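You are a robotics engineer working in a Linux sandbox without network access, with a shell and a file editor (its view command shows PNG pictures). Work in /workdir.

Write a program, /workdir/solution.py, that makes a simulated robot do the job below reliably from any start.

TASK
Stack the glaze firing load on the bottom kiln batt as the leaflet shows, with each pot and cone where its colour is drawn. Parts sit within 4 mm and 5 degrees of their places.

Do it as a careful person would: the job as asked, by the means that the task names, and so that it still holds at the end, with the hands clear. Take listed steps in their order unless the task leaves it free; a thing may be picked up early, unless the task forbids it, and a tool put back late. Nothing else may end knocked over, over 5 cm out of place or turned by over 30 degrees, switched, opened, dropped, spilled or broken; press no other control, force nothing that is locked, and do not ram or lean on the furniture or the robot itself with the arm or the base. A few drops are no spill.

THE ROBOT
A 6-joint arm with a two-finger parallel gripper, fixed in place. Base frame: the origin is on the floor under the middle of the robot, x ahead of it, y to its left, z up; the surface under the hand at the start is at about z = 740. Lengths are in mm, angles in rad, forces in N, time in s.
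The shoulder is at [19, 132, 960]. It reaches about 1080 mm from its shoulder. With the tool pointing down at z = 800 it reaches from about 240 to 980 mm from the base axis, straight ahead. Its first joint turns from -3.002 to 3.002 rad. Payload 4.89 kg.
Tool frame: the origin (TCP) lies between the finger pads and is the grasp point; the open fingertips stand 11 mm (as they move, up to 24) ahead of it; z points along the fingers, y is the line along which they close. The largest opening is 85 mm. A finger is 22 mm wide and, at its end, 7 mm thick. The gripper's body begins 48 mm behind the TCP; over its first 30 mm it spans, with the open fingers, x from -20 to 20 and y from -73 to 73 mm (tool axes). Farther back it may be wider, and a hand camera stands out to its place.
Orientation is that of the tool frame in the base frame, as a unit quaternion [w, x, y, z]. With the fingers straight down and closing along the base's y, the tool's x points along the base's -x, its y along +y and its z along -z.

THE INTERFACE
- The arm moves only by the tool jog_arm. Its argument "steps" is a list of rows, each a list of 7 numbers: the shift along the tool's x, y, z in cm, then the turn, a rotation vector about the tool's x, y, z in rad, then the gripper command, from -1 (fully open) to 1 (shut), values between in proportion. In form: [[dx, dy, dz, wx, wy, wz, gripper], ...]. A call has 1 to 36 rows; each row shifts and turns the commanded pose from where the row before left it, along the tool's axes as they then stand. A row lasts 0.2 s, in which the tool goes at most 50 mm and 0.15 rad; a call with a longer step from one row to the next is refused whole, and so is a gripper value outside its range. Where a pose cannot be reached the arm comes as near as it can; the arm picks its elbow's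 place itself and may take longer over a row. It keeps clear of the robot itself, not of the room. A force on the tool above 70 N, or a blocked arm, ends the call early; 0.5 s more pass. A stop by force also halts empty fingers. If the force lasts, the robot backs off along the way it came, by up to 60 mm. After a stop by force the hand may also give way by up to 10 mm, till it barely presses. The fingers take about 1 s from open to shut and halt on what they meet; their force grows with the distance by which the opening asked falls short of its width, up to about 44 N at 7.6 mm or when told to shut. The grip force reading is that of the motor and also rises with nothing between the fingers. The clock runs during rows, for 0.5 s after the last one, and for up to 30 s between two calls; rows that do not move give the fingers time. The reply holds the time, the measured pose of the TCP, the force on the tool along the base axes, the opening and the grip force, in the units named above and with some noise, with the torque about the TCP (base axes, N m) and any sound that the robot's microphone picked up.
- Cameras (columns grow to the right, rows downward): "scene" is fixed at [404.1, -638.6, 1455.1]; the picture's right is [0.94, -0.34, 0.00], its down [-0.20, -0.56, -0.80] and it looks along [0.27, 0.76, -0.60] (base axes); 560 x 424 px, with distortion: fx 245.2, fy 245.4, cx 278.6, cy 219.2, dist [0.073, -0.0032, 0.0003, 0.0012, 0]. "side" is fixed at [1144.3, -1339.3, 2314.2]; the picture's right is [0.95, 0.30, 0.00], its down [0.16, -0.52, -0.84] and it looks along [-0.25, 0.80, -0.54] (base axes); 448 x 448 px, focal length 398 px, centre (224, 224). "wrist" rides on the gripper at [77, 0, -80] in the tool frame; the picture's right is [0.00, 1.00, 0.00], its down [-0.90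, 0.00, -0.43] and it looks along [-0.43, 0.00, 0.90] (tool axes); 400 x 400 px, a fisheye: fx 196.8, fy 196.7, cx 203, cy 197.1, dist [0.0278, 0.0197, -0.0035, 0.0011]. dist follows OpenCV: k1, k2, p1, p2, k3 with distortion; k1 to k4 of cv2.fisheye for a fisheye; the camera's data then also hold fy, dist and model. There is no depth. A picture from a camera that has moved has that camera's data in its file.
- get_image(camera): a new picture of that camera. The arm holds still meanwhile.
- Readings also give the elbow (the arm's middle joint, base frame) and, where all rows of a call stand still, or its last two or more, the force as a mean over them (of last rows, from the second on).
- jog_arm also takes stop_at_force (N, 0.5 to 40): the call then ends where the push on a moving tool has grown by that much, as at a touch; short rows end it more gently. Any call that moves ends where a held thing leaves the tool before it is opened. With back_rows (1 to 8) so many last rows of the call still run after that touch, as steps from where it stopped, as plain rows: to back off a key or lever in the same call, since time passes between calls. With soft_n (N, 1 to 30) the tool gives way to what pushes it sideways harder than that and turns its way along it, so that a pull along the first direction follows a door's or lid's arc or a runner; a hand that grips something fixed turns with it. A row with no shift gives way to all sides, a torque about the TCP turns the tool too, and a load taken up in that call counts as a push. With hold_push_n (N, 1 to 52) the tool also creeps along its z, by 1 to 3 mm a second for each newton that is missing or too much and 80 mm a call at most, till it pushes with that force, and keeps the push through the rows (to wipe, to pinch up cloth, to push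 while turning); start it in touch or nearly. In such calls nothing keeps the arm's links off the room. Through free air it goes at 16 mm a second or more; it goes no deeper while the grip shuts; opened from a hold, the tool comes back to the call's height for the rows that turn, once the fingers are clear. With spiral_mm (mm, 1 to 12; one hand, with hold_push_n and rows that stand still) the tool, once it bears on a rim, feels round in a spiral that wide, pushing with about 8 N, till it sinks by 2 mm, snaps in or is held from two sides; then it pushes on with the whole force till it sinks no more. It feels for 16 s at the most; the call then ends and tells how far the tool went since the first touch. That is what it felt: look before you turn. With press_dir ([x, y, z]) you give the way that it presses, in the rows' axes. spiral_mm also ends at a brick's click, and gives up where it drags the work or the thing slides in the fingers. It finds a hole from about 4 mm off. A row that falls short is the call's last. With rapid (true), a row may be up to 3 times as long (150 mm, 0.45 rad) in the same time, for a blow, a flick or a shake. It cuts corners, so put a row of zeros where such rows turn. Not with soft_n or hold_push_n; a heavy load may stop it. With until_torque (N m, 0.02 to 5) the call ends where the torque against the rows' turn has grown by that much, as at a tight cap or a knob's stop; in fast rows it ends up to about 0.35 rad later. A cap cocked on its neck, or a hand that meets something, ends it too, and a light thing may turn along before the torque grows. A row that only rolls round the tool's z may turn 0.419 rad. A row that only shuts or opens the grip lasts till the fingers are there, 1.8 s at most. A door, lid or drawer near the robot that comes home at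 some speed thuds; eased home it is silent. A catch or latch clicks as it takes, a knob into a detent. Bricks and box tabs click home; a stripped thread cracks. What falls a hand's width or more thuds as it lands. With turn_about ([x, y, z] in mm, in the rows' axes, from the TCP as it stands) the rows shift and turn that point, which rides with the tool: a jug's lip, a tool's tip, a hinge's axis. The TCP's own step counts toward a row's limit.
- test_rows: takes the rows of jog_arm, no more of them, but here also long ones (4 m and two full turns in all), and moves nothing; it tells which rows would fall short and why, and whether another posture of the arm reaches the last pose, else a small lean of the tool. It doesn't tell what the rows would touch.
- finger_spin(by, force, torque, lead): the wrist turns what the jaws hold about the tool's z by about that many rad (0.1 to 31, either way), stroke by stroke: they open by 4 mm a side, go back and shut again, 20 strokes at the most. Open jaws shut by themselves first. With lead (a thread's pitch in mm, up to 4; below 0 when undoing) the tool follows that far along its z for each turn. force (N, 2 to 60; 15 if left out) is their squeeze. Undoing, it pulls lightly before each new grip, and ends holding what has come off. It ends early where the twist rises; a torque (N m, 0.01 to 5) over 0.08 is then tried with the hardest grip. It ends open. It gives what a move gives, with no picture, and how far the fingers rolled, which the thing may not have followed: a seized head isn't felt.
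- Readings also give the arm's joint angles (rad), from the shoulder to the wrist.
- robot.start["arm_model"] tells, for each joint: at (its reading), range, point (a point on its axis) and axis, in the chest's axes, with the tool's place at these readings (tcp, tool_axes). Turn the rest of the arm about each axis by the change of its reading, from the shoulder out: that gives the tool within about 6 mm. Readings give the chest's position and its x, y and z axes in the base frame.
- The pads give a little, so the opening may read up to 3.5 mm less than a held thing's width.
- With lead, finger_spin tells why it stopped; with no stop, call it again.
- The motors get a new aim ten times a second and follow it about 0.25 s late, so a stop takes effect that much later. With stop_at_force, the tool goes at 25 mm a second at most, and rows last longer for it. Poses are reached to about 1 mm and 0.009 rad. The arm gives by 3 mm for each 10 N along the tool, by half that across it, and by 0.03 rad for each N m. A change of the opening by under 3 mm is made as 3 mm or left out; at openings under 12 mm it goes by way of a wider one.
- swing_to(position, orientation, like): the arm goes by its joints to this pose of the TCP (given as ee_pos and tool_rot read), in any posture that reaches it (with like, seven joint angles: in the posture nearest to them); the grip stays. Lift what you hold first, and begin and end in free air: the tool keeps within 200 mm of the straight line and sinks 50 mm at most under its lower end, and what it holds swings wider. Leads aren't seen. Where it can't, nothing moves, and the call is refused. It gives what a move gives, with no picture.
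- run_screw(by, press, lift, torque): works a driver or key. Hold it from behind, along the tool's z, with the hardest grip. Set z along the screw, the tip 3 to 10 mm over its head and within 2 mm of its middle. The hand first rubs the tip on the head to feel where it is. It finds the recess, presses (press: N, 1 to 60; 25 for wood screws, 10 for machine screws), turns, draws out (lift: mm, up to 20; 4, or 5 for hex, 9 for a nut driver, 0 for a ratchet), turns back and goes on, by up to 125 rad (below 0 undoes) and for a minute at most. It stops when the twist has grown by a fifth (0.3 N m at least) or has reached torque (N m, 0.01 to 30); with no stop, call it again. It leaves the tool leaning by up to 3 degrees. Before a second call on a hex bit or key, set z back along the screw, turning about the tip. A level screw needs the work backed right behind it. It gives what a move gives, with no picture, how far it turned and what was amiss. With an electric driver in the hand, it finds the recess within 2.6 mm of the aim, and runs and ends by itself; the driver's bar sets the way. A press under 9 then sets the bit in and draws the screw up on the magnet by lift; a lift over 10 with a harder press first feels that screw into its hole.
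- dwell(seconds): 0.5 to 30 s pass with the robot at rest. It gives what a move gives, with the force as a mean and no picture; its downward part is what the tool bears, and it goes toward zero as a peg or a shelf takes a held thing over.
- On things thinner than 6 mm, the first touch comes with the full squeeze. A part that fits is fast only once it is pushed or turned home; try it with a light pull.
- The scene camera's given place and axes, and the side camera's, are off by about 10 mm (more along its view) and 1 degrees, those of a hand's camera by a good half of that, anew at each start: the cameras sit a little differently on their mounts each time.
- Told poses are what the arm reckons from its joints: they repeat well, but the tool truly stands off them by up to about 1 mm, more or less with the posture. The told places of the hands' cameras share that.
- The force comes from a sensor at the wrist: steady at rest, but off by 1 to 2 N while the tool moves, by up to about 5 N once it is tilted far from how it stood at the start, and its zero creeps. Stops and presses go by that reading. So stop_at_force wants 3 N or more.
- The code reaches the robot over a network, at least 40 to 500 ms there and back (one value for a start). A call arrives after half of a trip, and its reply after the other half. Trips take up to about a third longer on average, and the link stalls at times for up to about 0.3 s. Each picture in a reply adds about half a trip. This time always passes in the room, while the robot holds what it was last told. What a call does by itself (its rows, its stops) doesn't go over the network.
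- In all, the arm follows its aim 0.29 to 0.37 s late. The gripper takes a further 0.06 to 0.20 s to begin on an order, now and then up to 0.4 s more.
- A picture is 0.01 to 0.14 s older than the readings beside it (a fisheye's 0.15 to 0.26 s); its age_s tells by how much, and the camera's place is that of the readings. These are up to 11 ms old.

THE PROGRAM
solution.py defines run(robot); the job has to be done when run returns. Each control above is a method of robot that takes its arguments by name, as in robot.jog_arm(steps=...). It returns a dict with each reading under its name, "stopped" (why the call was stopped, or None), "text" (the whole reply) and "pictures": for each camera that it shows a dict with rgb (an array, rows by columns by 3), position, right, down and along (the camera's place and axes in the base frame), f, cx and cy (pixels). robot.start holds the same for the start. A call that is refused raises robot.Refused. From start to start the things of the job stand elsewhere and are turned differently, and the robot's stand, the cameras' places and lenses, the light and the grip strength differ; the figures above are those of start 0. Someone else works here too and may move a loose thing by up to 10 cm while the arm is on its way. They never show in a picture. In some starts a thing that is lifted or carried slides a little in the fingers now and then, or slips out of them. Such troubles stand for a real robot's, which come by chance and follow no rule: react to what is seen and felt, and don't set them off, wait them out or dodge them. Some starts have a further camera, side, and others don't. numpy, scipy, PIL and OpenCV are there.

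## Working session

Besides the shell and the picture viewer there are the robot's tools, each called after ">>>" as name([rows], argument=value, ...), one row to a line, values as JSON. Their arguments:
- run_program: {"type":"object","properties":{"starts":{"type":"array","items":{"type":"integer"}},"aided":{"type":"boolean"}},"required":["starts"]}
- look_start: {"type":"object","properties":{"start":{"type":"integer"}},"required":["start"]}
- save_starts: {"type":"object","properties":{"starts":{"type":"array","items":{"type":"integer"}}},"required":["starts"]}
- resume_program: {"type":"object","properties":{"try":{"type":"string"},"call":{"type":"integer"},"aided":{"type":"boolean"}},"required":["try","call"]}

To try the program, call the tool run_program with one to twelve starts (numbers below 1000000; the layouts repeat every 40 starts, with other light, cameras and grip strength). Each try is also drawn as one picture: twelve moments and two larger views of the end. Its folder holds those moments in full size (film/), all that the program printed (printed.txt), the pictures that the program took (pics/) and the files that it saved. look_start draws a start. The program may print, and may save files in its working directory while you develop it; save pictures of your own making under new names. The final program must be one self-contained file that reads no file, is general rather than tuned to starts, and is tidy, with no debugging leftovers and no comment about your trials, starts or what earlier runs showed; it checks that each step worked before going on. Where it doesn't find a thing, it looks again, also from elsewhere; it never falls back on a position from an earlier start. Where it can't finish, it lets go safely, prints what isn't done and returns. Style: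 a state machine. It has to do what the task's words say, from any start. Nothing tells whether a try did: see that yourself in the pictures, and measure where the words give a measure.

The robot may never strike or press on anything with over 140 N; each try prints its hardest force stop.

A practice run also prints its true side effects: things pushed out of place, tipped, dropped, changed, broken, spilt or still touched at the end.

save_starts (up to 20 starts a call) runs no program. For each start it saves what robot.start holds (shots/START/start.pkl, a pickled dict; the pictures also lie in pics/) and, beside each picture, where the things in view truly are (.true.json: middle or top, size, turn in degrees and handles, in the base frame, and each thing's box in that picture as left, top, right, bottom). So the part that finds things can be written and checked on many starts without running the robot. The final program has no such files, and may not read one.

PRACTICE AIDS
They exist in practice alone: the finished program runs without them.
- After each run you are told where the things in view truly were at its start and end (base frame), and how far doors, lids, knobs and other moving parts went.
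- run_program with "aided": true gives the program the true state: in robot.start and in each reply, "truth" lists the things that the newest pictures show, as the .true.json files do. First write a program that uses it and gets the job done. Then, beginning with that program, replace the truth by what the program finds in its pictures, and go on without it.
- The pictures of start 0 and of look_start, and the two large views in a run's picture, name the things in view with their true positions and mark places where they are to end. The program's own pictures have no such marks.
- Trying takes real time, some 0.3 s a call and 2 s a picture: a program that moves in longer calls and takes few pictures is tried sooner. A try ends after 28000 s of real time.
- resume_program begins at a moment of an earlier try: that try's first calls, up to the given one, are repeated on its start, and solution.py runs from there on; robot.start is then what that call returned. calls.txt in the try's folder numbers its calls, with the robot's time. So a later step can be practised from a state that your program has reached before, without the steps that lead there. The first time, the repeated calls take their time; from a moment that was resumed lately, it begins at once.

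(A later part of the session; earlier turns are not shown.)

>>> run_program(starts=[2000,2005,2010,2015,2020,2025,2030,2035])

```text
start 2000: the program ran to its end; ended at 874 s after 350 calls; force stops 0; side effects: none; picture: runs/024_start2000/film.png
truly, at the start (base frame, mm): bottom kiln batt middle [774.0, 35.0, 750.0], turned 95.0 degrees; kiln prop middle [588.0, -344.0, 776.0], turned 131.0 degrees; round setter middle [906.0, -318.0, 754.0], turned 90.0 degrees; kiln prop middle [636.0, -174.0, 785.0], turned 84.0 degrees; round setter middle [729.0, -231.0, 754.0], turned 17.0 degrees; kiln prop middle [610.0, 29.0, 776.0], turned -146.0 degrees; round setter middle [942.0, -91.0, 751.0], turned 81.0 degrees; blue thumb pot middle [859.0, -171.0, 771.0], turned -7.0 degrees; yellow thumb pot middle [745.0, -331.0, 771.0], turned -10.0 degrees; teal thumb pot middle [825.0, -318.0, 771.0], turned 90.0 degrees; pink thumb pot middle [876.0, -239.0, 771.0], turned -81.0 degrees; green thumb pot middle [728.0, -123.0, 771.0], turned -92.0 degrees; perforated shelf middle [709.0, 337.0, 773.0], turned 89.0 degrees; cone holder middle [919.0, 353.0, 757.0], turned 55.0 degrees; red firing cone middle [827.0, 395.0, 779.0], turned 89.0 degrees; white firing cone middle [825.0, 275.0, 779.0], turned 89.0 degrees
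truly, at the end (base frame, mm): bottom kiln batt middle [774.0, 35.0, 750.0], turned 95.0 degrees; kiln prop middle [825.0, 128.0, 788.0], turned 177.0 degrees; round setter middle [737.0, 93.0, 757.0], turned 123.0 degrees; kiln prop middle [840.0, -47.0, 788.0], turned 94.0 degrees; round setter middle [748.0, -27.0, 757.0], turned 38.0 degrees; kiln prop middle [717.0, 31.0, 788.0], turned -114.0 degrees; round setter middle [810.0, 39.0, 757.0], turned 83.0 degrees; blue thumb pot middle [747.0, -26.0, 779.0], turned -4.0 degrees; yellow thumb pot middle [811.0, 39.0, 779.0], turned 11.0 degrees; teal thumb pot middle [737.0, 93.0, 779.0], turned 120.0 degrees; pink thumb pot middle [744.0, -33.0, 848.0], turned -49.0 degrees; green thumb pot middle [732.0, 98.0, 848.0], turned -67.0 degrees; perforated shelf middle [775.0, 36.0, 822.0], turned 95.0 degrees; cone holder middle [822.0, 40.0, 834.0], turned 95.0 degrees; red firing cone middle [823.0, 6.0, 860.0], turned -144.0 degrees; white firing cone middle [824.0, 40.0, 860.0], turned 95.0 degrees
pick: stopped in row 4: the held thing left the tool; the commanded pose is now the measured one
carry: the cone can't be set down in this grip
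The load is stacked.

start 2005: the program ran to its end; ended at 912 s after 341 calls; force stops 0; side effects: none; picture: runs/024_start2005/film.png
truly, at the start (base frame, mm): bottom kiln batt middle [860.0, 144.0, 750.0], turned 171.0 degrees; kiln prop middle [634.0, -293.0, 785.0], turned -172.0 degrees; round setter middle [924.0, -43.0, 751.0], turned -64.0 degrees; kiln prop middle [578.0, -130.0, 753.0], turned -94.0 degrees; round setter middle [729.0, -180.0, 754.0], turned -56.0 degrees; kiln prop middle [615.0, 8.0, 776.0], turned -165.0 degrees; round setter middle [899.0, -148.0, 754.0], turned -20.0 degrees; blue thumb pot middle [825.0, -92.0, 771.0], turned 90.0 degrees; yellow thumb pot middle [744.0, -268.0, 771.0], turned 90.0 degrees; teal thumb pot middle [825.0, -268.0, 771.0], turned 90.0 degrees; pink thumb pot middle [825.0, -180.0, 771.0], turned 90.0 degrees; green thumb pot middle [730.0, -81.0, 771.0], turned -76.0 degrees; perforated shelf middle [715.0, 409.0, 773.0], turned 83.0 degrees; cone holder middle [943.0, 454.0, 757.0], turned -163.0 degrees; red firing cone middle [838.0, 455.0, 779.0], turned 83.0 degrees; white firing cone middle [824.0, 336.0, 779.0], turned 83.0 degrees
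truly, at the end (base frame, mm): bottom kiln batt middle [860.0, 144.0, 750.0], turned 171.0 degrees; kiln prop middle [783.0, 216.0, 788.0], turned -136.0 degrees; round setter middle [913.0, 104.0, 757.0], turned -61.0 degrees; kiln prop middle [956.0, 187.0, 788.0], turned 87.0 degrees; round setter middle [865.0, 180.0, 757.0], turned -22.0 degrees; kiln prop middle [851.0, 88.0, 788.0], turned -151.0 degrees; round setter middle [796.0, 122.0, 757.0], turned 4.0 degrees; blue thumb pot middle [914.0, 104.0, 779.0], turned 111.0 degrees; teal thumb pot middle [796.0, 122.0, 779.0], turned 121.0 degrees; pink thumb pot middle [919.0, 99.0, 848.0], turned 106.0 degrees; green thumb pot middle [790.0, 119.0, 848.0], turned -57.0 degrees; perforated shelf middle [860.0, 145.0, 822.0], turned 171.0 degrees; cone holder middle [867.0, 193.0, 834.0], turned 172.0 degrees; red firing cone middle [905.0, 187.0, 860.0], turned 51.0 degrees; white firing cone middle [868.0, 192.0, 860.0], turned 52.0 degrees; grey firing cone middle [828.0, 198.0, 860.0], turned -67.0 degrees
pick: the fingers shut to 39 mm on the pot
The load is stacked.

start 2010: the program ran to its end; ended at 781 s after 334 calls; force stops 0; side effects: none; picture: runs/024_start2010/film.png
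truly, at the start (base frame, mm): bottom kiln batt middle [815.0, 173.0, 750.0], turned 126.0 degrees; kiln prop middle [663.0, -218.0, 785.0], turned 89.0 degrees; round setter middle [889.0, -252.0, 754.0], turned -173.0 degrees; kiln prop middle [557.0, -102.0, 776.0], turned 21.0 degrees; round setter middle [908.0, -135.0, 754.0], turned 89.0 degrees; kiln prop middle [625.0, 144.0, 776.0], turned 79.0 degrees; round setter middle [870.0, -38.0, 754.0], turned 107.0 degrees; blue thumb pot middle [724.0, -251.0, 771.0], turned 81.0 degrees; yellow thumb pot middle [732.0, -163.0, 771.0], turned -147.0 degrees; teal thumb pot middle [825.0, -222.0, 771.0], turned 89.0 degrees; pink thumb pot middle [827.0, -134.0, 771.0], turned 89.0 degrees; green thumb pot middle [745.0, -91.0, 771.0], turned 179.0 degrees; perforated shelf middle [727.0, 478.0, 773.0], turned 87.0 degrees; cone holder middle [934.0, 418.0, 757.0], turned -102.0 degrees; red firing cone middle [847.0, 532.0, 779.0], turned 87.0 degrees; white firing cone middle [841.0, 412.0, 779.0], turned 87.0 degrees
truly, at the end (base frame, mm): bottom kiln batt middle [815.0, 173.0, 750.0], turned 126.0 degrees; kiln prop middle [812.0, 278.0, 788.0], turned 124.0 degrees; round setter middle [755.0, 203.0, 757.0], turned -148.0 degrees; kiln prop middle [914.0, 135.0, 788.0], turned 14.0 degrees; round setter middle [845.0, 194.0, 757.0], turned 116.0 degrees; kiln prop middle [769.0, 138.0, 788.0], turned 69.0 degrees; round setter middle [825.0, 106.0, 757.0], turned 122.0 degrees; blue thumb pot middle [824.0, 105.0, 779.0], turned 116.0 degrees; yellow thumb pot middle [844.0, 194.0, 779.0], turned -124.0 degrees; teal thumb pot middle [754.0, 202.0, 779.0], turned 122.0 degrees; pink thumb pot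 middle [826.0, 99.0, 848.0], turned 101.0 degrees; green thumb pot middle [750.0, 205.0, 848.0], turned -162.0 degrees; perforated shelf middle [816.0, 172.0, 822.0], turned 126.0 degrees; cone holder middle [855.0, 201.0, 834.0], turned -55.0 degrees; red firing cone middle [876.0, 169.0, 860.0], turned 5.0 degrees; white firing cone middle [857.0, 202.0, 860.0], turned 125.0 degrees
The load is stacked.

start 2015: the program ran to its end; ended at 405 s after 119 calls; force stops 0; side effects: none; picture: runs/024_start2015/film.png
truly, at the start (base frame, mm): bottom kiln batt middle [910.0, 40.0, 750.0], turned 98.0 degrees; kiln prop middle [738.0, -328.0, 785.0], turned 40.0 degrees; round setter middle [990.0, -335.0, 754.0], turned -31.0 degrees; kiln prop middle [539.0, -202.0, 776.0], turned -115.0 degrees; round setter middle [1003.0, -226.0, 754.0], turned 136.0 degrees; kiln prop middle [706.0, -25.0, 776.0], turned 61.0 degrees; round setter middle [878.0, -146.0, 754.0], turned -151.0 degrees; blue thumb pot middle [899.0, -230.0, 771.0], turned -112.0 degrees; yellow thumb pot middle [960.0, -144.0, 771.0], turned 72.0 degrees; teal thumb pot middle [884.0, -333.0, 771.0], turned -151.0 degrees; pink thumb pot middle [798.0, -219.0, 771.0], turned -44.0 degrees; green thumb pot middle [777.0, -126.0, 771.0], turned 161.0 degrees; perforated shelf middle [777.0, 309.0, 773.0], turned 94.0 degrees; cone holder middle [1001.0, 314.0, 757.0], turned 79.0 degrees; red firing cone middle [890.0, 376.0, 779.0], turned 94.0 degrees; white firing cone middle [898.0, 257.0, 779.0], turned 94.0 degrees
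truly, at the end (base frame, mm): bottom kiln batt middle [910.0, 40.0, 750.0], turned 98.0 degrees; kiln prop middle [738.0, -328.0, 785.0], turned 40.0 degrees; round setter middle [997.0, -336.0, 754.0], turned -34.0 degrees; kiln prop middle [539.0, -202.0, 776.0], turned -115.0 degrees; round setter middle [871.0, 94.0, 757.0], turned -154.0 degrees; kiln prop middle [706.0, -25.0, 776.0], turned 61.0 degrees; round setter middle [888.0, -24.0, 757.0], turned -140.0 degrees; blue thumb pot middle [899.0, -230.0, 771.0], turned -112.0 degrees; yellow thumb pot middle [960.0, -144.0, 771.0], turned 72.0 degrees; teal thumb pot middle [884.0, -333.0, 771.0], turned -151.0 degrees; pink thumb pot middle [798.0, -219.0, 771.0], turned -44.0 degrees; green thumb pot middle [777.0, -126.0, 771.0], turned 161.0 degrees; perforated shelf middle [777.0, 309.0, 773.0], turned 94.0 degrees; cone holder middle [1001.0, 314.0, 757.0], turned 79.0 degrees; red firing cone middle [890.0, 376.0, 779.0], turned 94.0 degrees; white firing cone middle [898.0, 257.0, 779.0], turned 94.0 degrees
pick: the setter has left the fingers
choose: there is no grip for step 2: white setter at [0.0, -36.0] on the batt
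choose: there is no grip for step 2: white setter at [0.0, -36.0] on the batt
choose: there is no grip for step 2: white setter at [0.0, -36.0] on the batt
choose: there is no grip for step 2: white setter at [0.0, -36.0] on the batt
Not done: step 2: white setter at [0.0, -36.0] on the batt
Not done: step 3: blue pot at [-60.0, 32.0] on the batt
Not done: step 3: yellow pot at [0.0, -36.0] on the batt
Not done: step 3: teal pot at [60.0, 32.0] on the batt
Not done: step 4: white prop at [0.0, 58.0] on the batt
Not done: step 4: white prop at [-88.0, -58.0] on the batt
Not done: step 4: white prop at [88.0, -58.0] on the batt
Not done: step 5: white shelf at [0.0, 0.0] on the batt
Not done: step 6: pink pot at [-66.0, 36.0] on the shelf
Not done: step 6: green pot at [66.0, 36.0] on the shelf
Not done: step 7: terracotta holder at [0.0, -48.0] on the shelf
Not done: step 8: red cone at [-36.0, 0.0] on the holder
Not done: step 8: white cone at [0.0, 0.0] on the holder
Not done: step 8: grey cone at [36.0, 0.0] on the holder

start 2020: the program ran to its end; ended at 597 s after 211 calls; force stops 0; side effects: none; picture: runs/024_start2020/film.png
truly, at the start (base frame, mm): bottom kiln batt middle [871.0, -31.0, 750.0], turned 13.0 degrees; kiln prop middle [716.0, -384.0, 785.0], turned -158.0 degrees; round setter middle [955.0, -368.0, 754.0], turned 90.0 degrees; kiln prop middle [614.0, -259.0, 776.0], turned 14.0 degrees; round setter middle [999.0, -293.0, 754.0], turned -121.0 degrees; kiln prop middle [707.0, -91.0, 776.0], turned 67.0 degrees; round setter middle [956.0, -192.0, 754.0], turned 90.0 degrees; blue thumb pot middle [875.0, -192.0, 771.0], turned 90.0 degrees; yellow thumb pot middle [878.0, -372.0, 771.0], turned -51.0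 degrees; teal thumb pot middle [810.0, -247.0, 771.0], turned 89.0 degrees; pink thumb pot middle [799.0, -349.0, 771.0], turned -142.0 degrees; green thumb pot middle [784.0, -182.0, 771.0], turned 179.0 degrees; perforated shelf middle [776.0, 270.0, 773.0], turned 80.0 degrees; cone holder middle [941.0, 165.0, 757.0], turned 64.0 degrees; red firing cone middle [903.0, 308.0, 779.0], turned 80.0 degrees; white firing cone middle [881.0, 190.0, 779.0], turned 80.0 degrees
truly, at the end (base frame, mm): bottom kiln batt middle [871.0, -31.0, 750.0], turned 13.0 degrees; kiln prop middle [970.0, -67.0, 788.0], turned -134.0 degrees; round setter middle [806.0, -14.0, 757.0], turned 163.0 degrees; kiln prop middle [799.0, -107.0, 788.0], turned 28.0 degrees; round setter middle [923.0, 14.0, 757.0], turned -142.0 degrees; kiln prop middle [624.0, -103.0, 753.0], turned -22.0 degrees; round setter middle [879.0, -65.0, 757.0], turned 101.0 degrees; blue thumb pot middle [806.0, -12.0, 779.0], turned 108.0 degrees; yellow thumb pot middle [880.0, -66.0, 779.0], turned -39.0 degrees; teal thumb pot middle [924.0, 14.0, 779.0], turned 104.0 degrees; pink thumb pot middle [799.0, -349.0, 771.0], turned -142.0 degrees; green thumb pot middle [784.0, -182.0, 771.0], turned 179.0 degrees; perforated shelf middle [776.0, 270.0, 773.0], turned 80.0 degrees; cone holder middle [941.0, 165.0, 757.0], turned 64.0 degrees; red firing cone middle [903.0, 308.0, 779.0], turned 80.0 degrees; white firing cone middle [881.0, 190.0, 779.0], turned 80.0 degrees
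pick: the hand didn't get down to the pot freely
pick: stopped in row 4: the held thing left the tool; the commanded pose is now the measured one
choose: there is no grip for step 4: white prop at [0.0, 58.0] on the batt
choose: there is no grip for step 4: white prop at [0.0, 58.0] on the batt
choose: there is no grip for step 4: white prop at [0.0, 58.0] on the batt
choose: there is no grip for step 4: white prop at [0.0, 58.0] on the batt
Not done: step 4: white prop at [0.0, 58.0] on the batt
Not done: step 5: white shelf at [0.0, 0.0] on the batt
Not done: step 6: pink pot at [-66.0, 36.0] on the shelf
Not done: step 6: green pot at [66.0, 36.0] on the shelf
Not done: step 7: terracotta holder at [0.0, -48.0] on the shelf
Not done: step 8: red cone at [-36.0, 0.0] on the holder
Not done: step 8: white cone at [0.0, 0.0] on the holder
Not done: step 8: grey cone at [36.0, 0.0] on the holder

start 2025: the program ran to its end; ended at 713 s after 270 calls; force stops 0; side effects: none; picture: runs/024_start2025/film.png
truly, at the start (base frame, mm): bottom kiln batt middle [751.0, 164.0, 750.0], turned 99.0 degrees; kiln prop middle [647.0, -218.0, 785.0], turned -139.0 degrees; round setter middle [943.0, -218.0, 754.0], turned -176.0 degrees; kiln prop middle [514.0, -166.0, 776.0], turned 153.0 degrees; round setter middle [905.0, -130.0, 754.0], turned 90.0 degrees; kiln prop middle [666.0, -61.0, 785.0], turned -86.0 degrees; round setter middle [940.0, -46.0, 754.0], turned -88.0 degrees; blue thumb pot middle [834.0, -63.0, 771.0], turned 178.0 degrees; yellow thumb pot middle [797.0, -249.0, 771.0], turned 61.0 degrees; teal thumb pot middle [871.0, -229.0, 771.0], turned 175.0 degrees; pink thumb pot middle [780.0, -138.0, 771.0], turned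 -174.0 degrees; green thumb pot middle [763.0, -70.0, 771.0], turned 113.0 degrees; perforated shelf middle [714.0, 467.0, 773.0], turned 86.0 degrees; cone holder middle [940.0, 482.0, 757.0], turned -102.0 degrees; red firing cone middle [835.0, 520.0, 779.0], turned 86.0 degrees; white firing cone middle [827.0, 400.0, 779.0], turned 86.0 degrees
truly, at the end (base frame, mm): bottom kiln batt middle [751.0, 164.0, 750.0], turned 99.0 degrees; round setter middle [709.0, 219.0, 757.0], turned -144.0 degrees; kiln prop middle [604.0, 32.0, 753.0], turned 69.0 degrees; round setter middle [786.0, 170.0, 757.0], turned 114.0 degrees; kiln prop middle [820.0, 86.0, 789.0], turned -64.0 degrees; round setter middle [728.0, 101.0, 757.0], turned -75.0 degrees; blue thumb pot middle [727.0, 101.0, 779.0], turned -177.0 degrees; pink thumb pot middle [780.0, -138.0, 771.0], turned -174.0 degrees; green thumb pot middle [763.0, -70.0, 771.0], turned 113.0 degrees; perforated shelf middle [748.0, 163.0, 814.0], turned 99.0 degrees; cone holder middle [940.0, 482.0, 757.0], turned -102.0 degrees; red firing cone middle [835.0, 520.0, 779.0], turned 86.0 degrees; white firing cone middle [827.0, 400.0, 779.0], turned 86.0 degrees; grey firing cone middle [831.0, 460.0, 779.0], turned 86.0 degrees; leaflet middle [460.0, 98.0, 873.0], turned 99.0 degrees; ware board middle [790.0, -130.0, 744.0], turned 90.0 degrees
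choose: there is no grip for step 4: white prop at [0.0, 58.0] on the batt
choose: there is no grip for step 4: white prop at [0.0, 58.0] on the batt
choose: there is no grip for step 4: white prop at [0.0, 58.0] on the batt
choose: there is no grip for step 4: white prop at [0.0, 58.0] on the batt
Not done: step 4: white prop at [0.0, 58.0] on the batt
Not done: step 5: white shelf at [0.0, 0.0] on the batt
Not done: step 6: pink pot at [-66.0, 36.0] on the shelf
Not done: step 6: green pot at [66.0, 36.0] on the shelf
Not done: step 7: terracotta holder at [0.0, -48.0] on the shelf
Not done: step 8: red cone at [-36.0, 0.0] on the holder
Not done: step 8: white cone at [0.0, 0.0] on the holder
Not done: step 8: grey cone at [36.0, 0.0] on the holder

start 2030: the program ran to its end; ended at 796 s after 335 calls; force stops 0; side effects: none; picture: runs/024_start2030/film.png
truly, at the start (base frame, mm): bottom kiln batt middle [837.0, 72.0, 750.0], turned -84.0 degrees; kiln prop middle [684.0, -328.0, 785.0], turned -110.0 degrees; round setter middle [933.0, -335.0, 754.0], turned -99.0 degrees; kiln prop middle [496.0, -209.0, 776.0], turned -166.0 degrees; round setter middle [912.0, -237.0, 754.0], turned 85.0 degrees; kiln prop middle [670.0, -93.0, 785.0], turned -3.0 degrees; round setter middle [914.0, -118.0, 754.0], turned -52.0 degrees; blue thumb pot middle [839.0, -142.0, 771.0], turned 85.0 degrees; yellow thumb pot middle [736.0, -209.0, 771.0], turned 19.0 degrees; teal thumb pot middle [754.0, -317.0, 771.0], turned 1.0 degrees; pink thumb pot middle [807.0, -210.0, 771.0], turned 100.0 degrees; green thumb pot middle [823.0, -310.0, 771.0], turned -94.0 degrees; perforated shelf middle [715.0, 330.0, 773.0], turned 90.0 degrees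; cone holder middle [934.0, 309.0, 757.0], turned -146.0 degrees; red firing cone middle [832.0, 390.0, 779.0], turned 90.0 degrees; white firing cone middle [832.0, 270.0, 779.0], turned 90.0 degrees
truly, at the end (base frame, mm): bottom kiln batt middle [837.0, 72.0, 750.0], turned -84.0 degrees; kiln prop middle [895.0, 78.0, 788.0], turned -84.0 degrees; round setter middle [863.0, 134.0, 757.0], turned -69.0 degrees; kiln prop middle [771.0, 153.0, 788.0], turned -125.0 degrees; round setter middle [802.0, 68.0, 757.0], turned 100.0 degrees; kiln prop middle [789.0, -22.0, 788.0], turned 5.0 degrees; round setter middle [876.0, 15.0, 757.0], turned -47.0 degrees; blue thumb pot middle [864.0, 134.0, 779.0], turned 102.0 degrees; yellow thumb pot middle [802.0, 68.0, 779.0], turned 40.0 degrees; teal thumb pot middle [876.0, 16.0, 779.0], turned 23.0 degrees; pink thumb pot middle [868.0, 141.0, 848.0], turned 124.0 degrees; green thumb pot middle [881.0, 10.0, 848.0], turned -76.0 degrees; perforated shelf middle [838.0, 72.0, 822.0], turned -84.0 degrees; cone holder middle [791.0, 66.0, 834.0], turned -85.0 degrees; red firing cone middle [789.0, 100.0, 860.0], turned 34.0 degrees; white firing cone middle [792.0, 64.0, 860.0], turned 33.0 degrees
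The load is stacked.

start 2035: the program ran to its end; ended at 941 s after 324 calls; force stops 0; side effects: none; picture: runs/024_start2035/film.png
truly, at the start (base frame, mm): bottom kiln batt middle [857.0, 118.0, 750.0], turned 129.0 degrees; kiln prop middle [654.0, -283.0, 785.0], turned 173.0 degrees; round setter middle [924.0, -302.0, 754.0], turned -32.0 degrees; kiln prop middle [581.0, -263.0, 776.0], turned 151.0 degrees; round setter middle [953.0, -192.0, 754.0], turned -145.0 degrees; kiln prop middle [658.0, 41.0, 776.0], turned -142.0 degrees; round setter middle [906.0, -92.0, 754.0], turned 90.0 degrees; blue thumb pot middle [820.0, -105.0, 771.0], turned 49.0 degrees; yellow thumb pot middle [743.0, -224.0, 771.0], turned -132.0 degrees; teal thumb pot middle [737.0, -302.0, 771.0], turned 40.0 degrees; pink thumb pot middle [825.0, -180.0, 771.0], turned 90.0 degrees; green thumb pot middle [824.0, -255.0, 771.0], turned -23.0 degrees; perforated shelf middle [748.0, 397.0, 773.0], turned 90.0 degrees; cone holder middle [933.0, 355.0, 757.0], turned -56.0 degrees; red firing cone middle [865.0, 457.0, 779.0], turned 90.0 degrees; white firing cone middle [865.0, 337.0, 779.0], turned 90.0 degrees
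truly, at the end (base frame, mm): bottom kiln batt middle [857.0, 118.0, 750.0], turned 129.0 degrees; round setter middle [794.0, 145.0, 757.0], turned -8.0 degrees; kiln prop middle [846.0, 223.0, 788.0], turned -159.0 degrees; round setter middle [870.0, 52.0, 757.0], turned 89.0 degrees; blue thumb pot middle [870.0, 52.0, 779.0], turned 59.0 degrees; teal thumb pot middle [794.0, 145.0, 779.0], turned 79.0 degrees; pink thumb pot middle [871.0, 46.0, 848.0], turned 105.0 degrees; green thumb pot middle [788.0, 147.0, 848.0], turned 10.0 degrees; perforated shelf middle [858.0, 120.0, 822.0], turned 129.0 degrees; cone holder middle [894.0, 151.0, 834.0], turned 129.0 degrees; red firing cone middle [916.0, 122.0, 860.0], turned 10.0 degrees; white firing cone middle [895.0, 153.0, 860.0], turned 130.0 degrees; grey firing cone middle [871.0, 177.0, 860.0], turned 9.0 degrees; ware board middle [823.0, 397.0, 754.0], turned 90.0 degrees; leaflet middle [506.0, 80.0, 873.0], turned 89.0 degrees
The load is stacked.
```

View /workdir/runs/024_start2025/film.png

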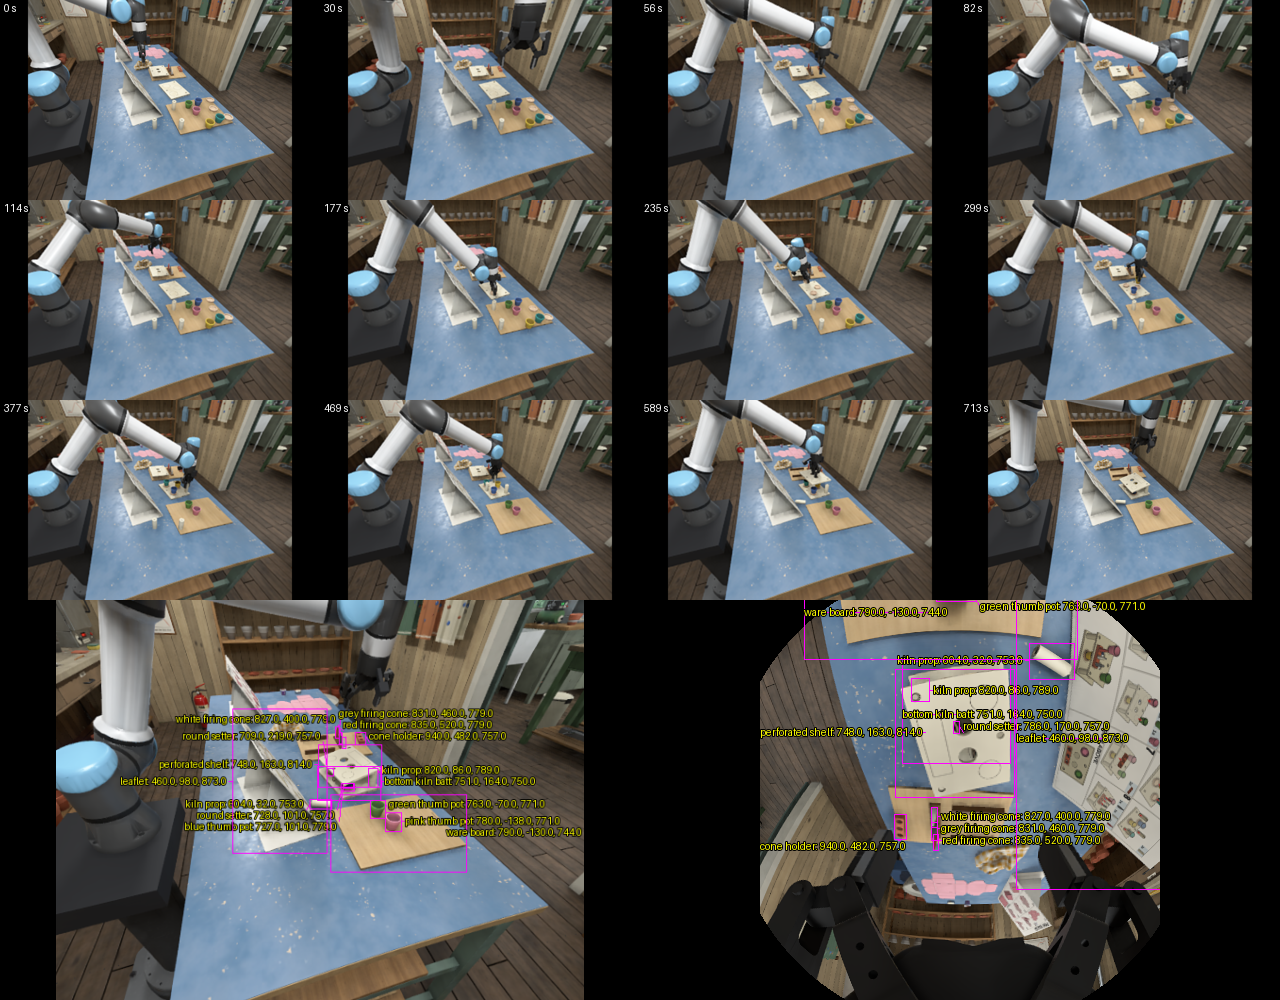

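```bash
cd /workdir; ls runs/024_start2025 runs/024_start2025/pics | head -30; ls runs/024_start2025/pics | wc -l; tail -75 runs/024_start2025/calls.txt | cut -c1-200
```

```text
runs/024_start2025:
calls.txt
film
film.png
pics
printed.txt
solution.py

runs/024_start2025/pics:
000_scene.json
000_scene.png
000_wrist.json
000_wrist.png
004_wrist.json
004_wrist.png
006_wrist.json
006_wrist.png
009_wrist.json
009_wrist.png
012_wrist.json
012_wrist.png
014_wrist.json
014_wrist.png
017_wrist.json
017_wrist.png
020_wrist.json
020_wrist.png
023_wrist.json
023_wrist.png
025_wrist.json
176
196 526.3 s jog_arm
197 528.0 s jog_arm
198 530.5 s jog_arm
199 530.7 s get_image
200 533.3 s jog_arm
201 533.6 s get_image
202 535.8 s jog_arm
203 539.3 s jog_arm
204 541.1 s jog_arm
205 542.4 s jog_arm
206 543.9 s jog_arm
207 544.9 s jog_arm
208 546.5 s jog_arm
209 549.0 s jog_arm
210 549.3 s get_image
211 552.3 s jog_arm
212 552.6 s get_image
213 557.9 s jog_arm
214 558.2 s get_image
215 566.6 s jog_arm
216 567.7 s jog_arm
217 567.9 s get_image
218 575.3 s jog_arm
219 575.6 s get_image
220 577.6 s jog_arm
221 581.1 s jog_arm
222 583.0 s jog_arm
223 584.9 s jog_arm
224 586.5 s jog_arm
225 588.7 s jog_arm
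226 589.0 s get_image
227 593.6 s jog_arm
228 593.8 s get_image
229 598.1 s jog_arm
230 601.8 s jog_arm
231 604.0 s jog_arm
232 606.5 s jog_arm
233 606.8 s get_image
234 609.9 s jog_arm
235 610.2 s get_image
236 615.6 s jog_arm
237 615.9 s get_image
238 623.8 s jog_arm
239 624.1 s get_image
240 632.6 s jog_arm
241 632.9 s get_image
242 637.5 s jog_arm
243 637.8 s get_image
244 643.8 s jog_arm
245 644.1 s get_image
246 647.7 s jog_arm
247 647.9 s get_image
248 653.7 s jog_arm
249 654.0 s get_image
250 658.9 s jog_arm
251 659.4 s get_image
252 663.4 s jog_arm
253 663.7 s get_image
254 669.1 s jog_arm
255 669.4 s get_image
256 674.4 s jog_arm
257 674.7 s get_image
258 677.9 s jog_arm
259 678.3 s get_image
260 684.0 s jog_arm
261 684.3 s get_image
262 689.4 s jog_arm
263 689.7 s get_image
264 694.8 s jog_arm
265 695.1 s get_image
266 701.8 s jog_arm
267 702.0 s get_image
268 707.7 s jog_arm
269 708.0 s get_image
270 712.8 s jog_arm
```

```bash
cd /workdir; cat > pics.py <<'E'
import sys,cv2,numpy as np,glob,os
r='/workdir/runs/'+sys.argv[1]; a,b=int(sys.argv[2]),int(sys.argv[3]); n=int(sys.argv[4]) if len(sys.argv)>4 else 5
ims=[]
for f in sorted(glob.glob(r+'/pics/*_wrist.png')):
    k=int(os.path.basename(f)[:3])
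    if a<=k<=b:
        im=cv2.imread(f); cv2.putText(im,str(k),(5,20),0,.7,(255,255,0),2); ims.append(im)
while len(ims)%n: ims.append(ims[0]*0)
cv2.imwrite('v/a.png',np.vstack([np.hstack(ims[i:i+n]) for i in range(0,len(ims),n)]))
E
python pics.py 024_start2025 186 240 5
```

```text
(no output)
```

View /workdir/v/a.png

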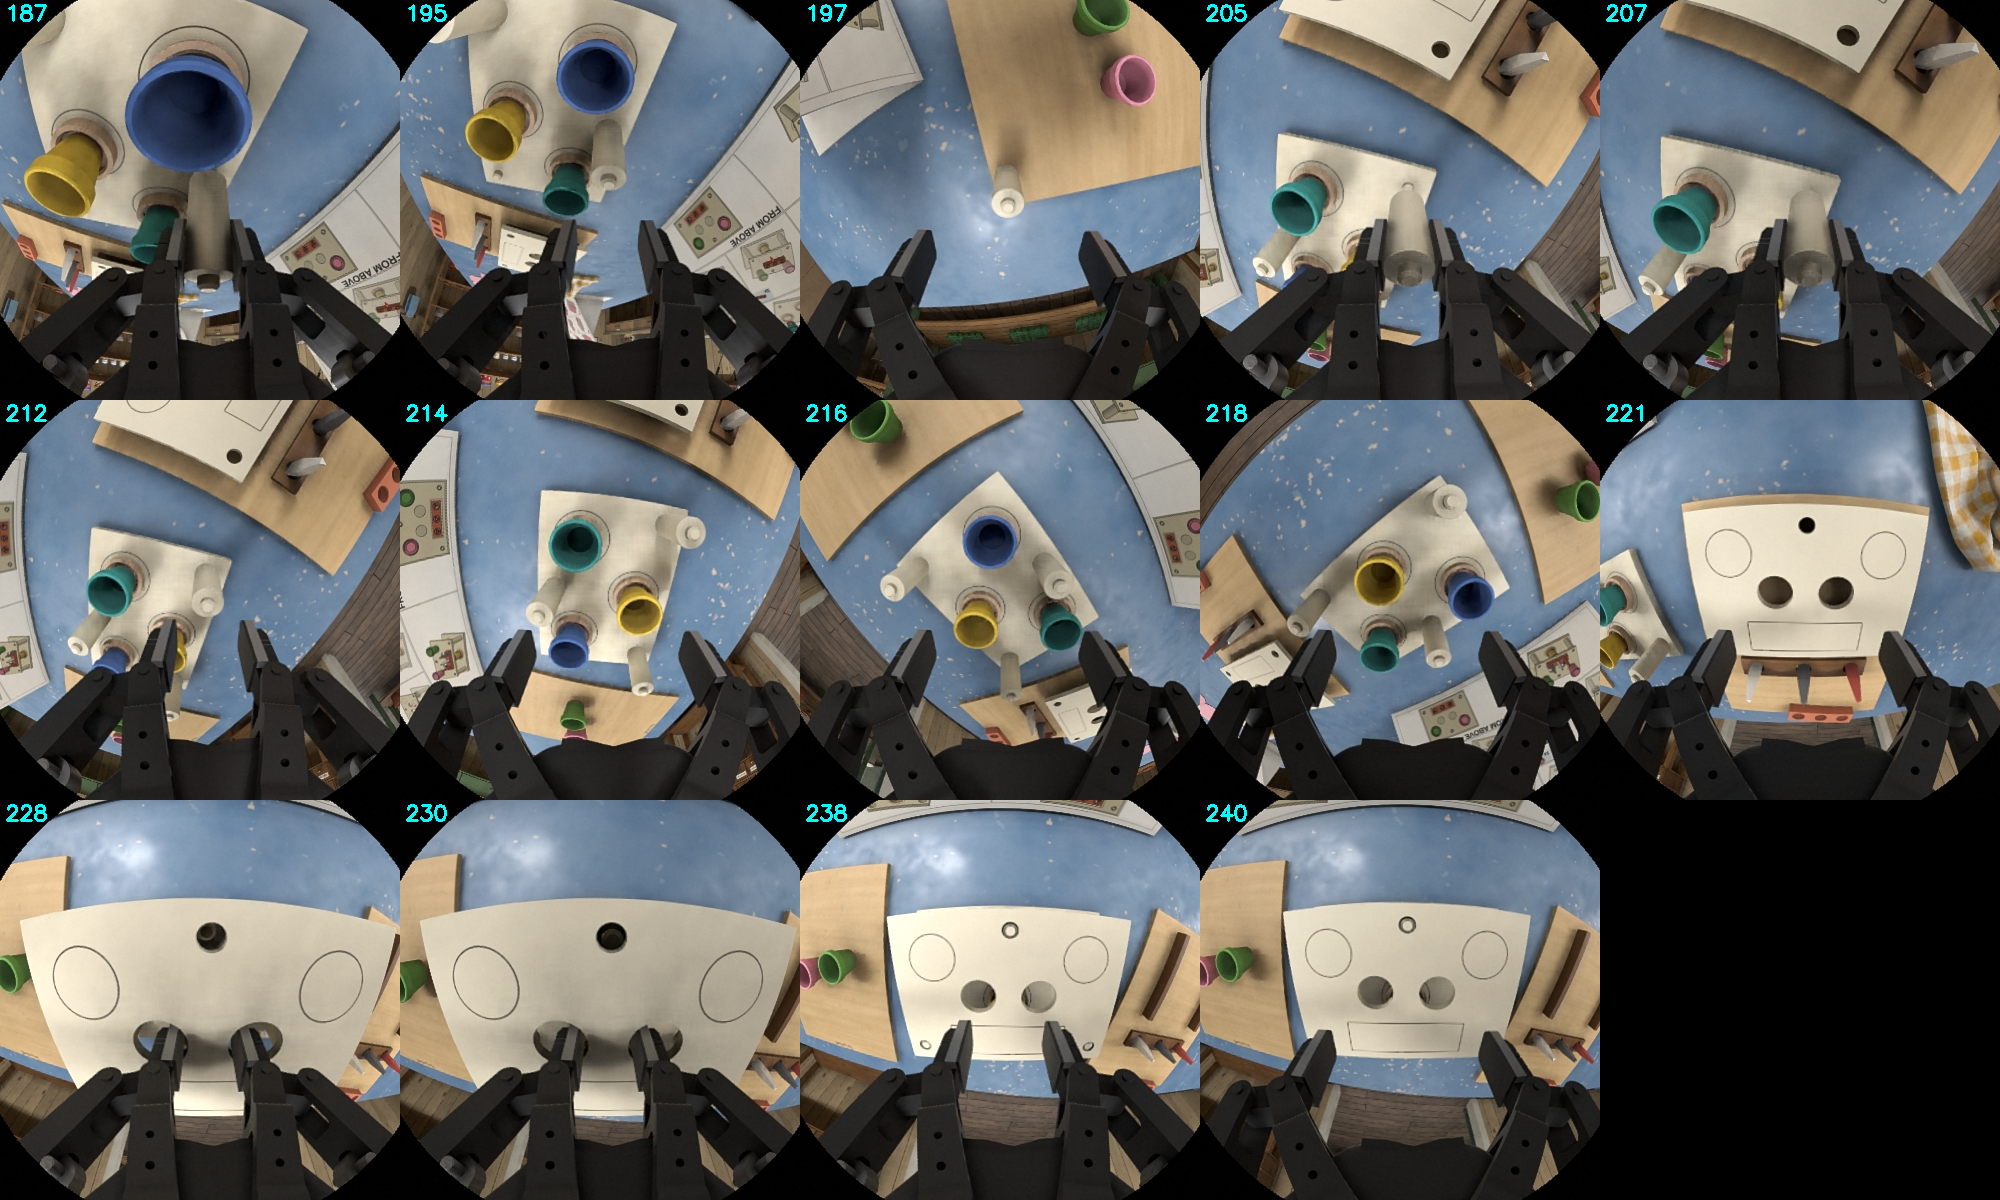

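```bash
cd /workdir; python pics.py 024_start2025 240 300 5; sed -n 176,235p runs/024_start2025/calls.txt | tr '\n' ';'
```

```text
176 476.8 s jog_arm;177 477.0 s get_image;178 482.9 s jog_arm;179 483.1 s get_image;180 487.9 s jog_arm;181 488.1 s get_image;182 497.5 s jog_arm;183 497.8 s get_image;184 499.7 s jog_arm;185 503.2 s jog_arm;186 504.9 s jog_arm;187 506.7 s jog_arm;188 508.4 s jog_arm;189 512.1 s jog_arm;190 512.4 s get_image;191 516.4 s jog_arm;192 516.7 s get_image;193 520.0 s jog_arm;194 521.5 s jog_arm;195 522.9 s jog_arm;196 526.3 s jog_arm;197 528.0 s jog_arm;198 530.5 s jog_arm;199 530.7 s get_image;200 533.3 s jog_arm;201 533.6 s get_image;202 535.8 s jog_arm;203 539.3 s jog_arm;204 541.1 s jog_arm;205 542.4 s jog_arm;206 543.9 s jog_arm;207 544.9 s jog_arm;208 546.5 s jog_arm;209 549.0 s jog_arm;210 549.3 s get_image;211 552.3 s jog_arm;212 552.6 s get_image;213 557.9 s jog_arm;214 558.2 s get_image;215 566.6 s jog_arm;216 567.7 s jog_arm;217 567.9 s get_image;218 575.3 s jog_arm;219 575.6 s get_image;220 577.6 s jog_arm;221 581.1 s jog_arm;222 583.0 s jog_arm;223 584.9 s jog_arm;224 586.5 s jog_arm;225 588.7 s jog_arm;226 589.0 s get_image;227 593.6 s jog_arm;228 593.8 s get_image;229 598.1 s jog_arm;230 601.8 s jog_arm;231 604.0 s jog_arm;232 606.5 s jog_arm;233 606.8 s get_image;234 609.9 s jog_arm;235 610.2 s get_image;
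```

View /workdir/v/a.png

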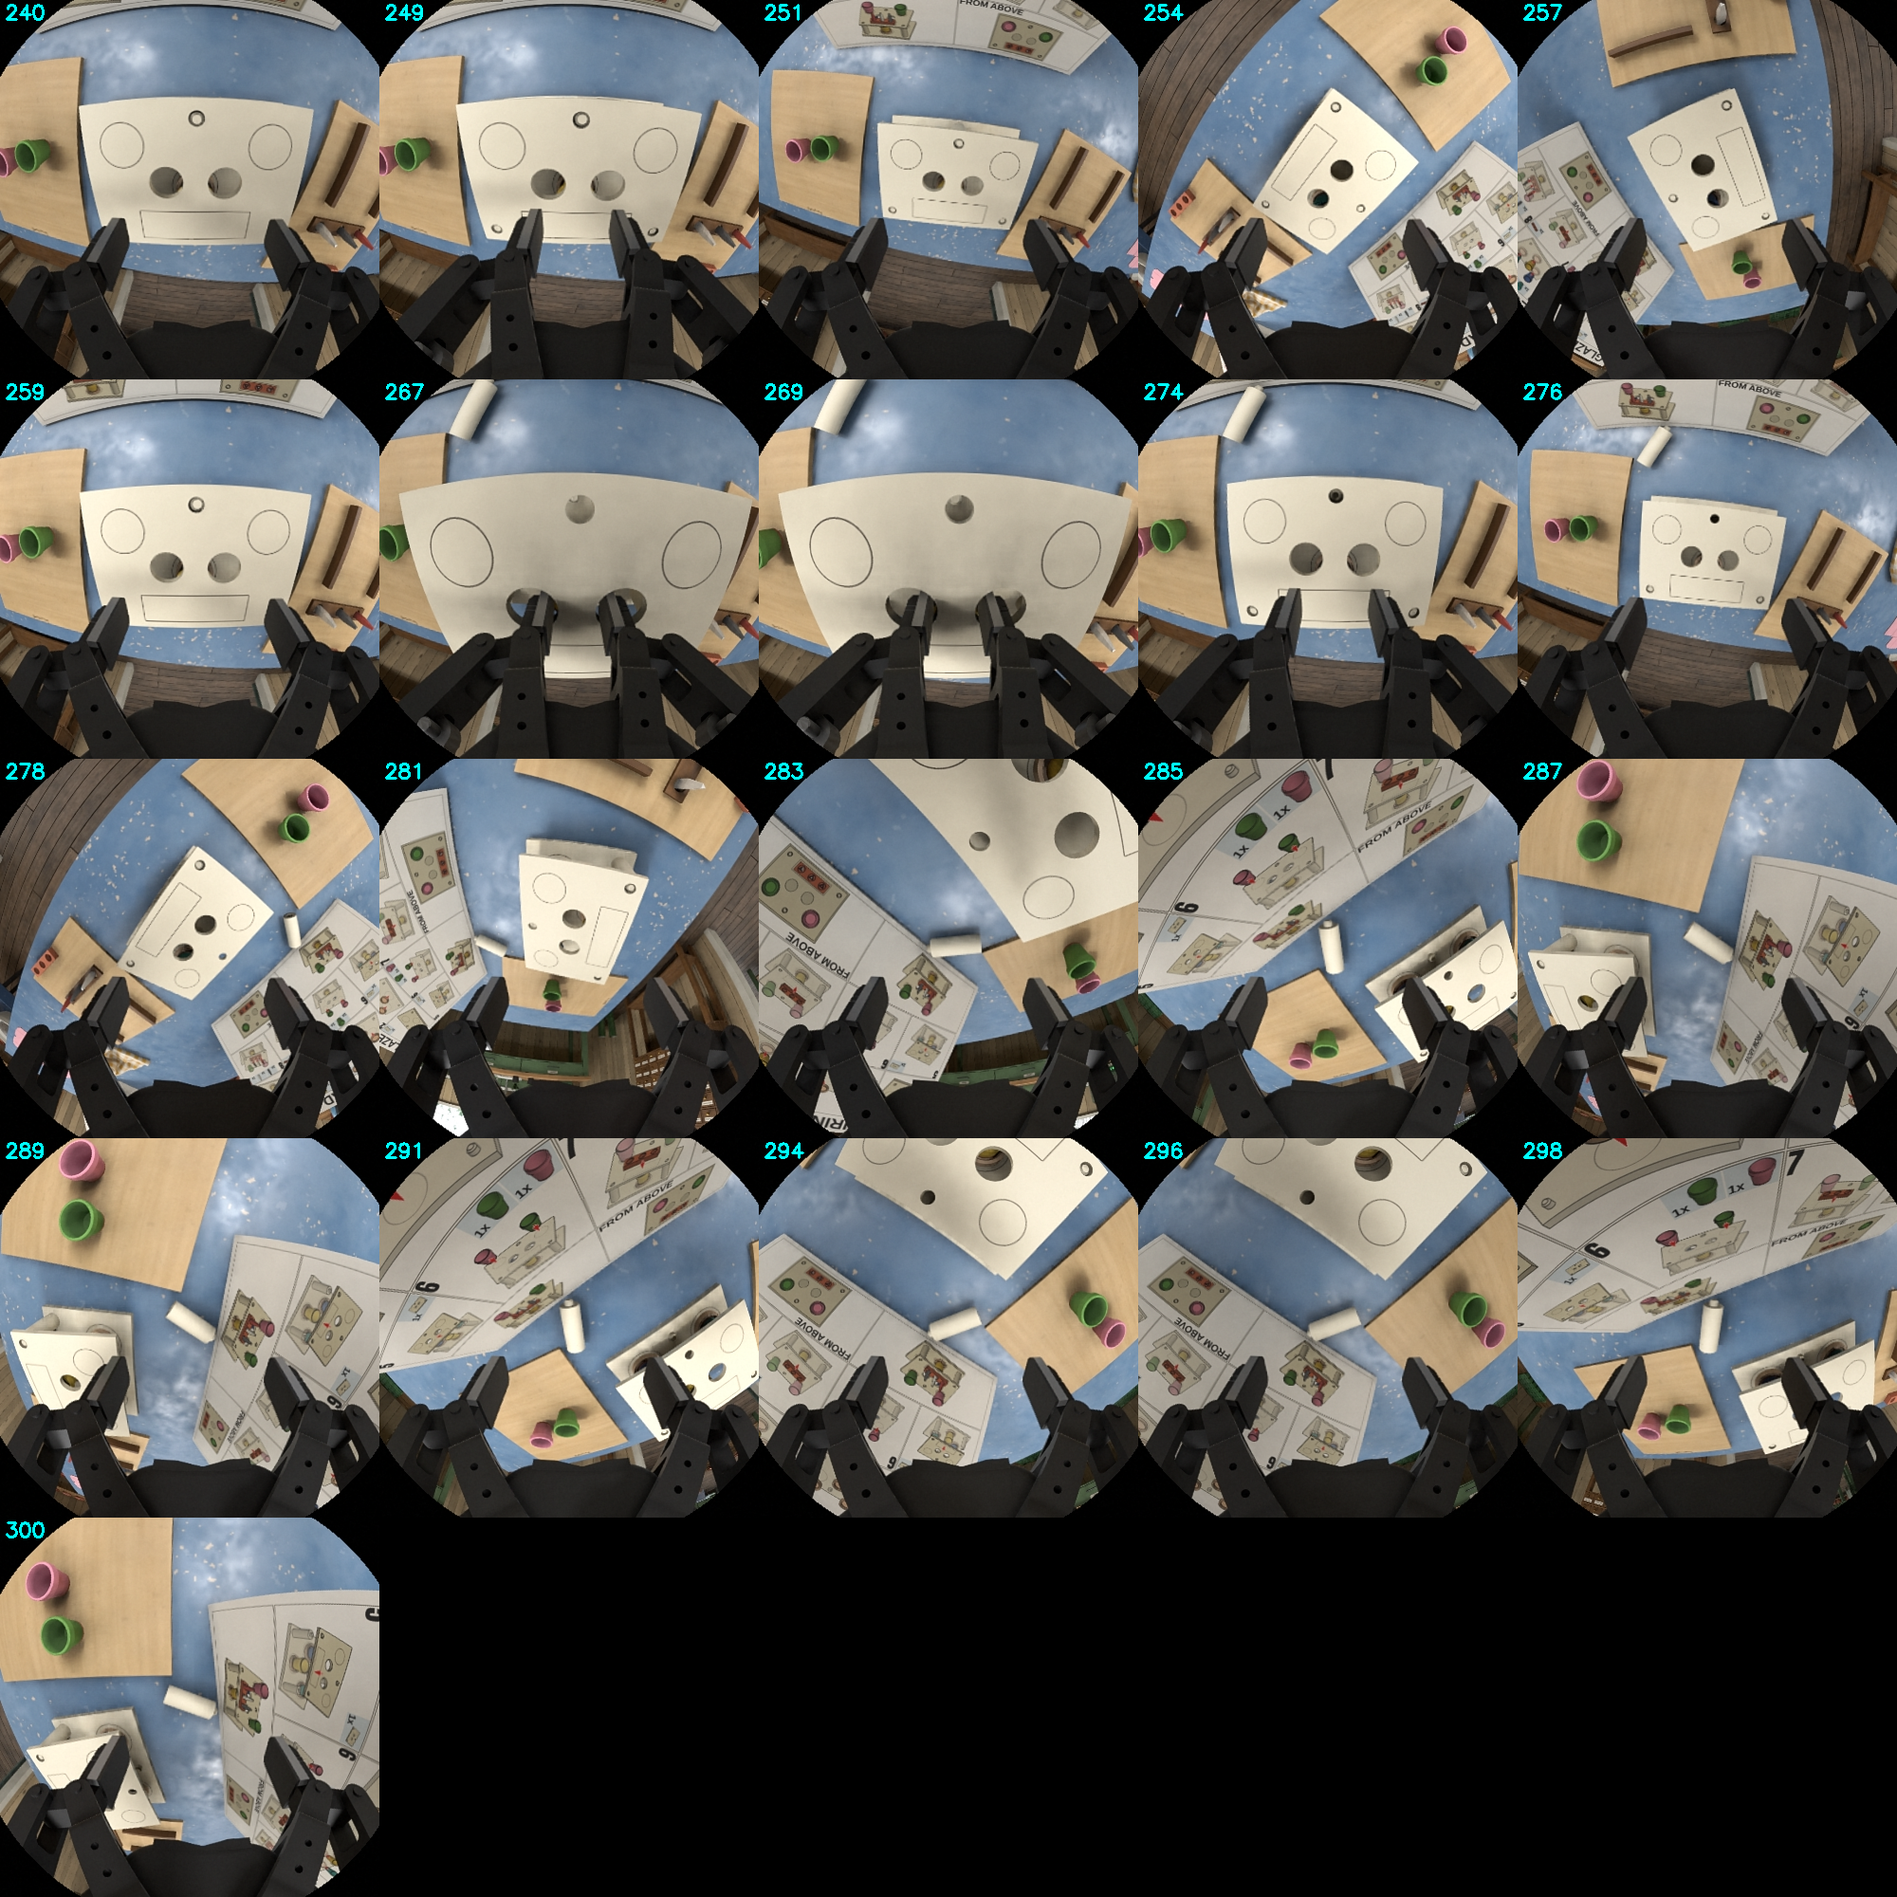

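```bash
cd /workdir; ls runs/024_start2015/pics | grep wrist.png | tr '\n' ' ' | sed 's/_wrist.png//g'; python pics.py 024_start2015 60 125 5
```

```text
000 004 006 009 012 014 017 020 023 025 028 031 035 038 041 043 046 048 051 053 056 059 061 065 073 078 082 091 094 096 100 108 113 116 118 120 123 125 127 130 132 134 137 139 141 143 146 148 
```

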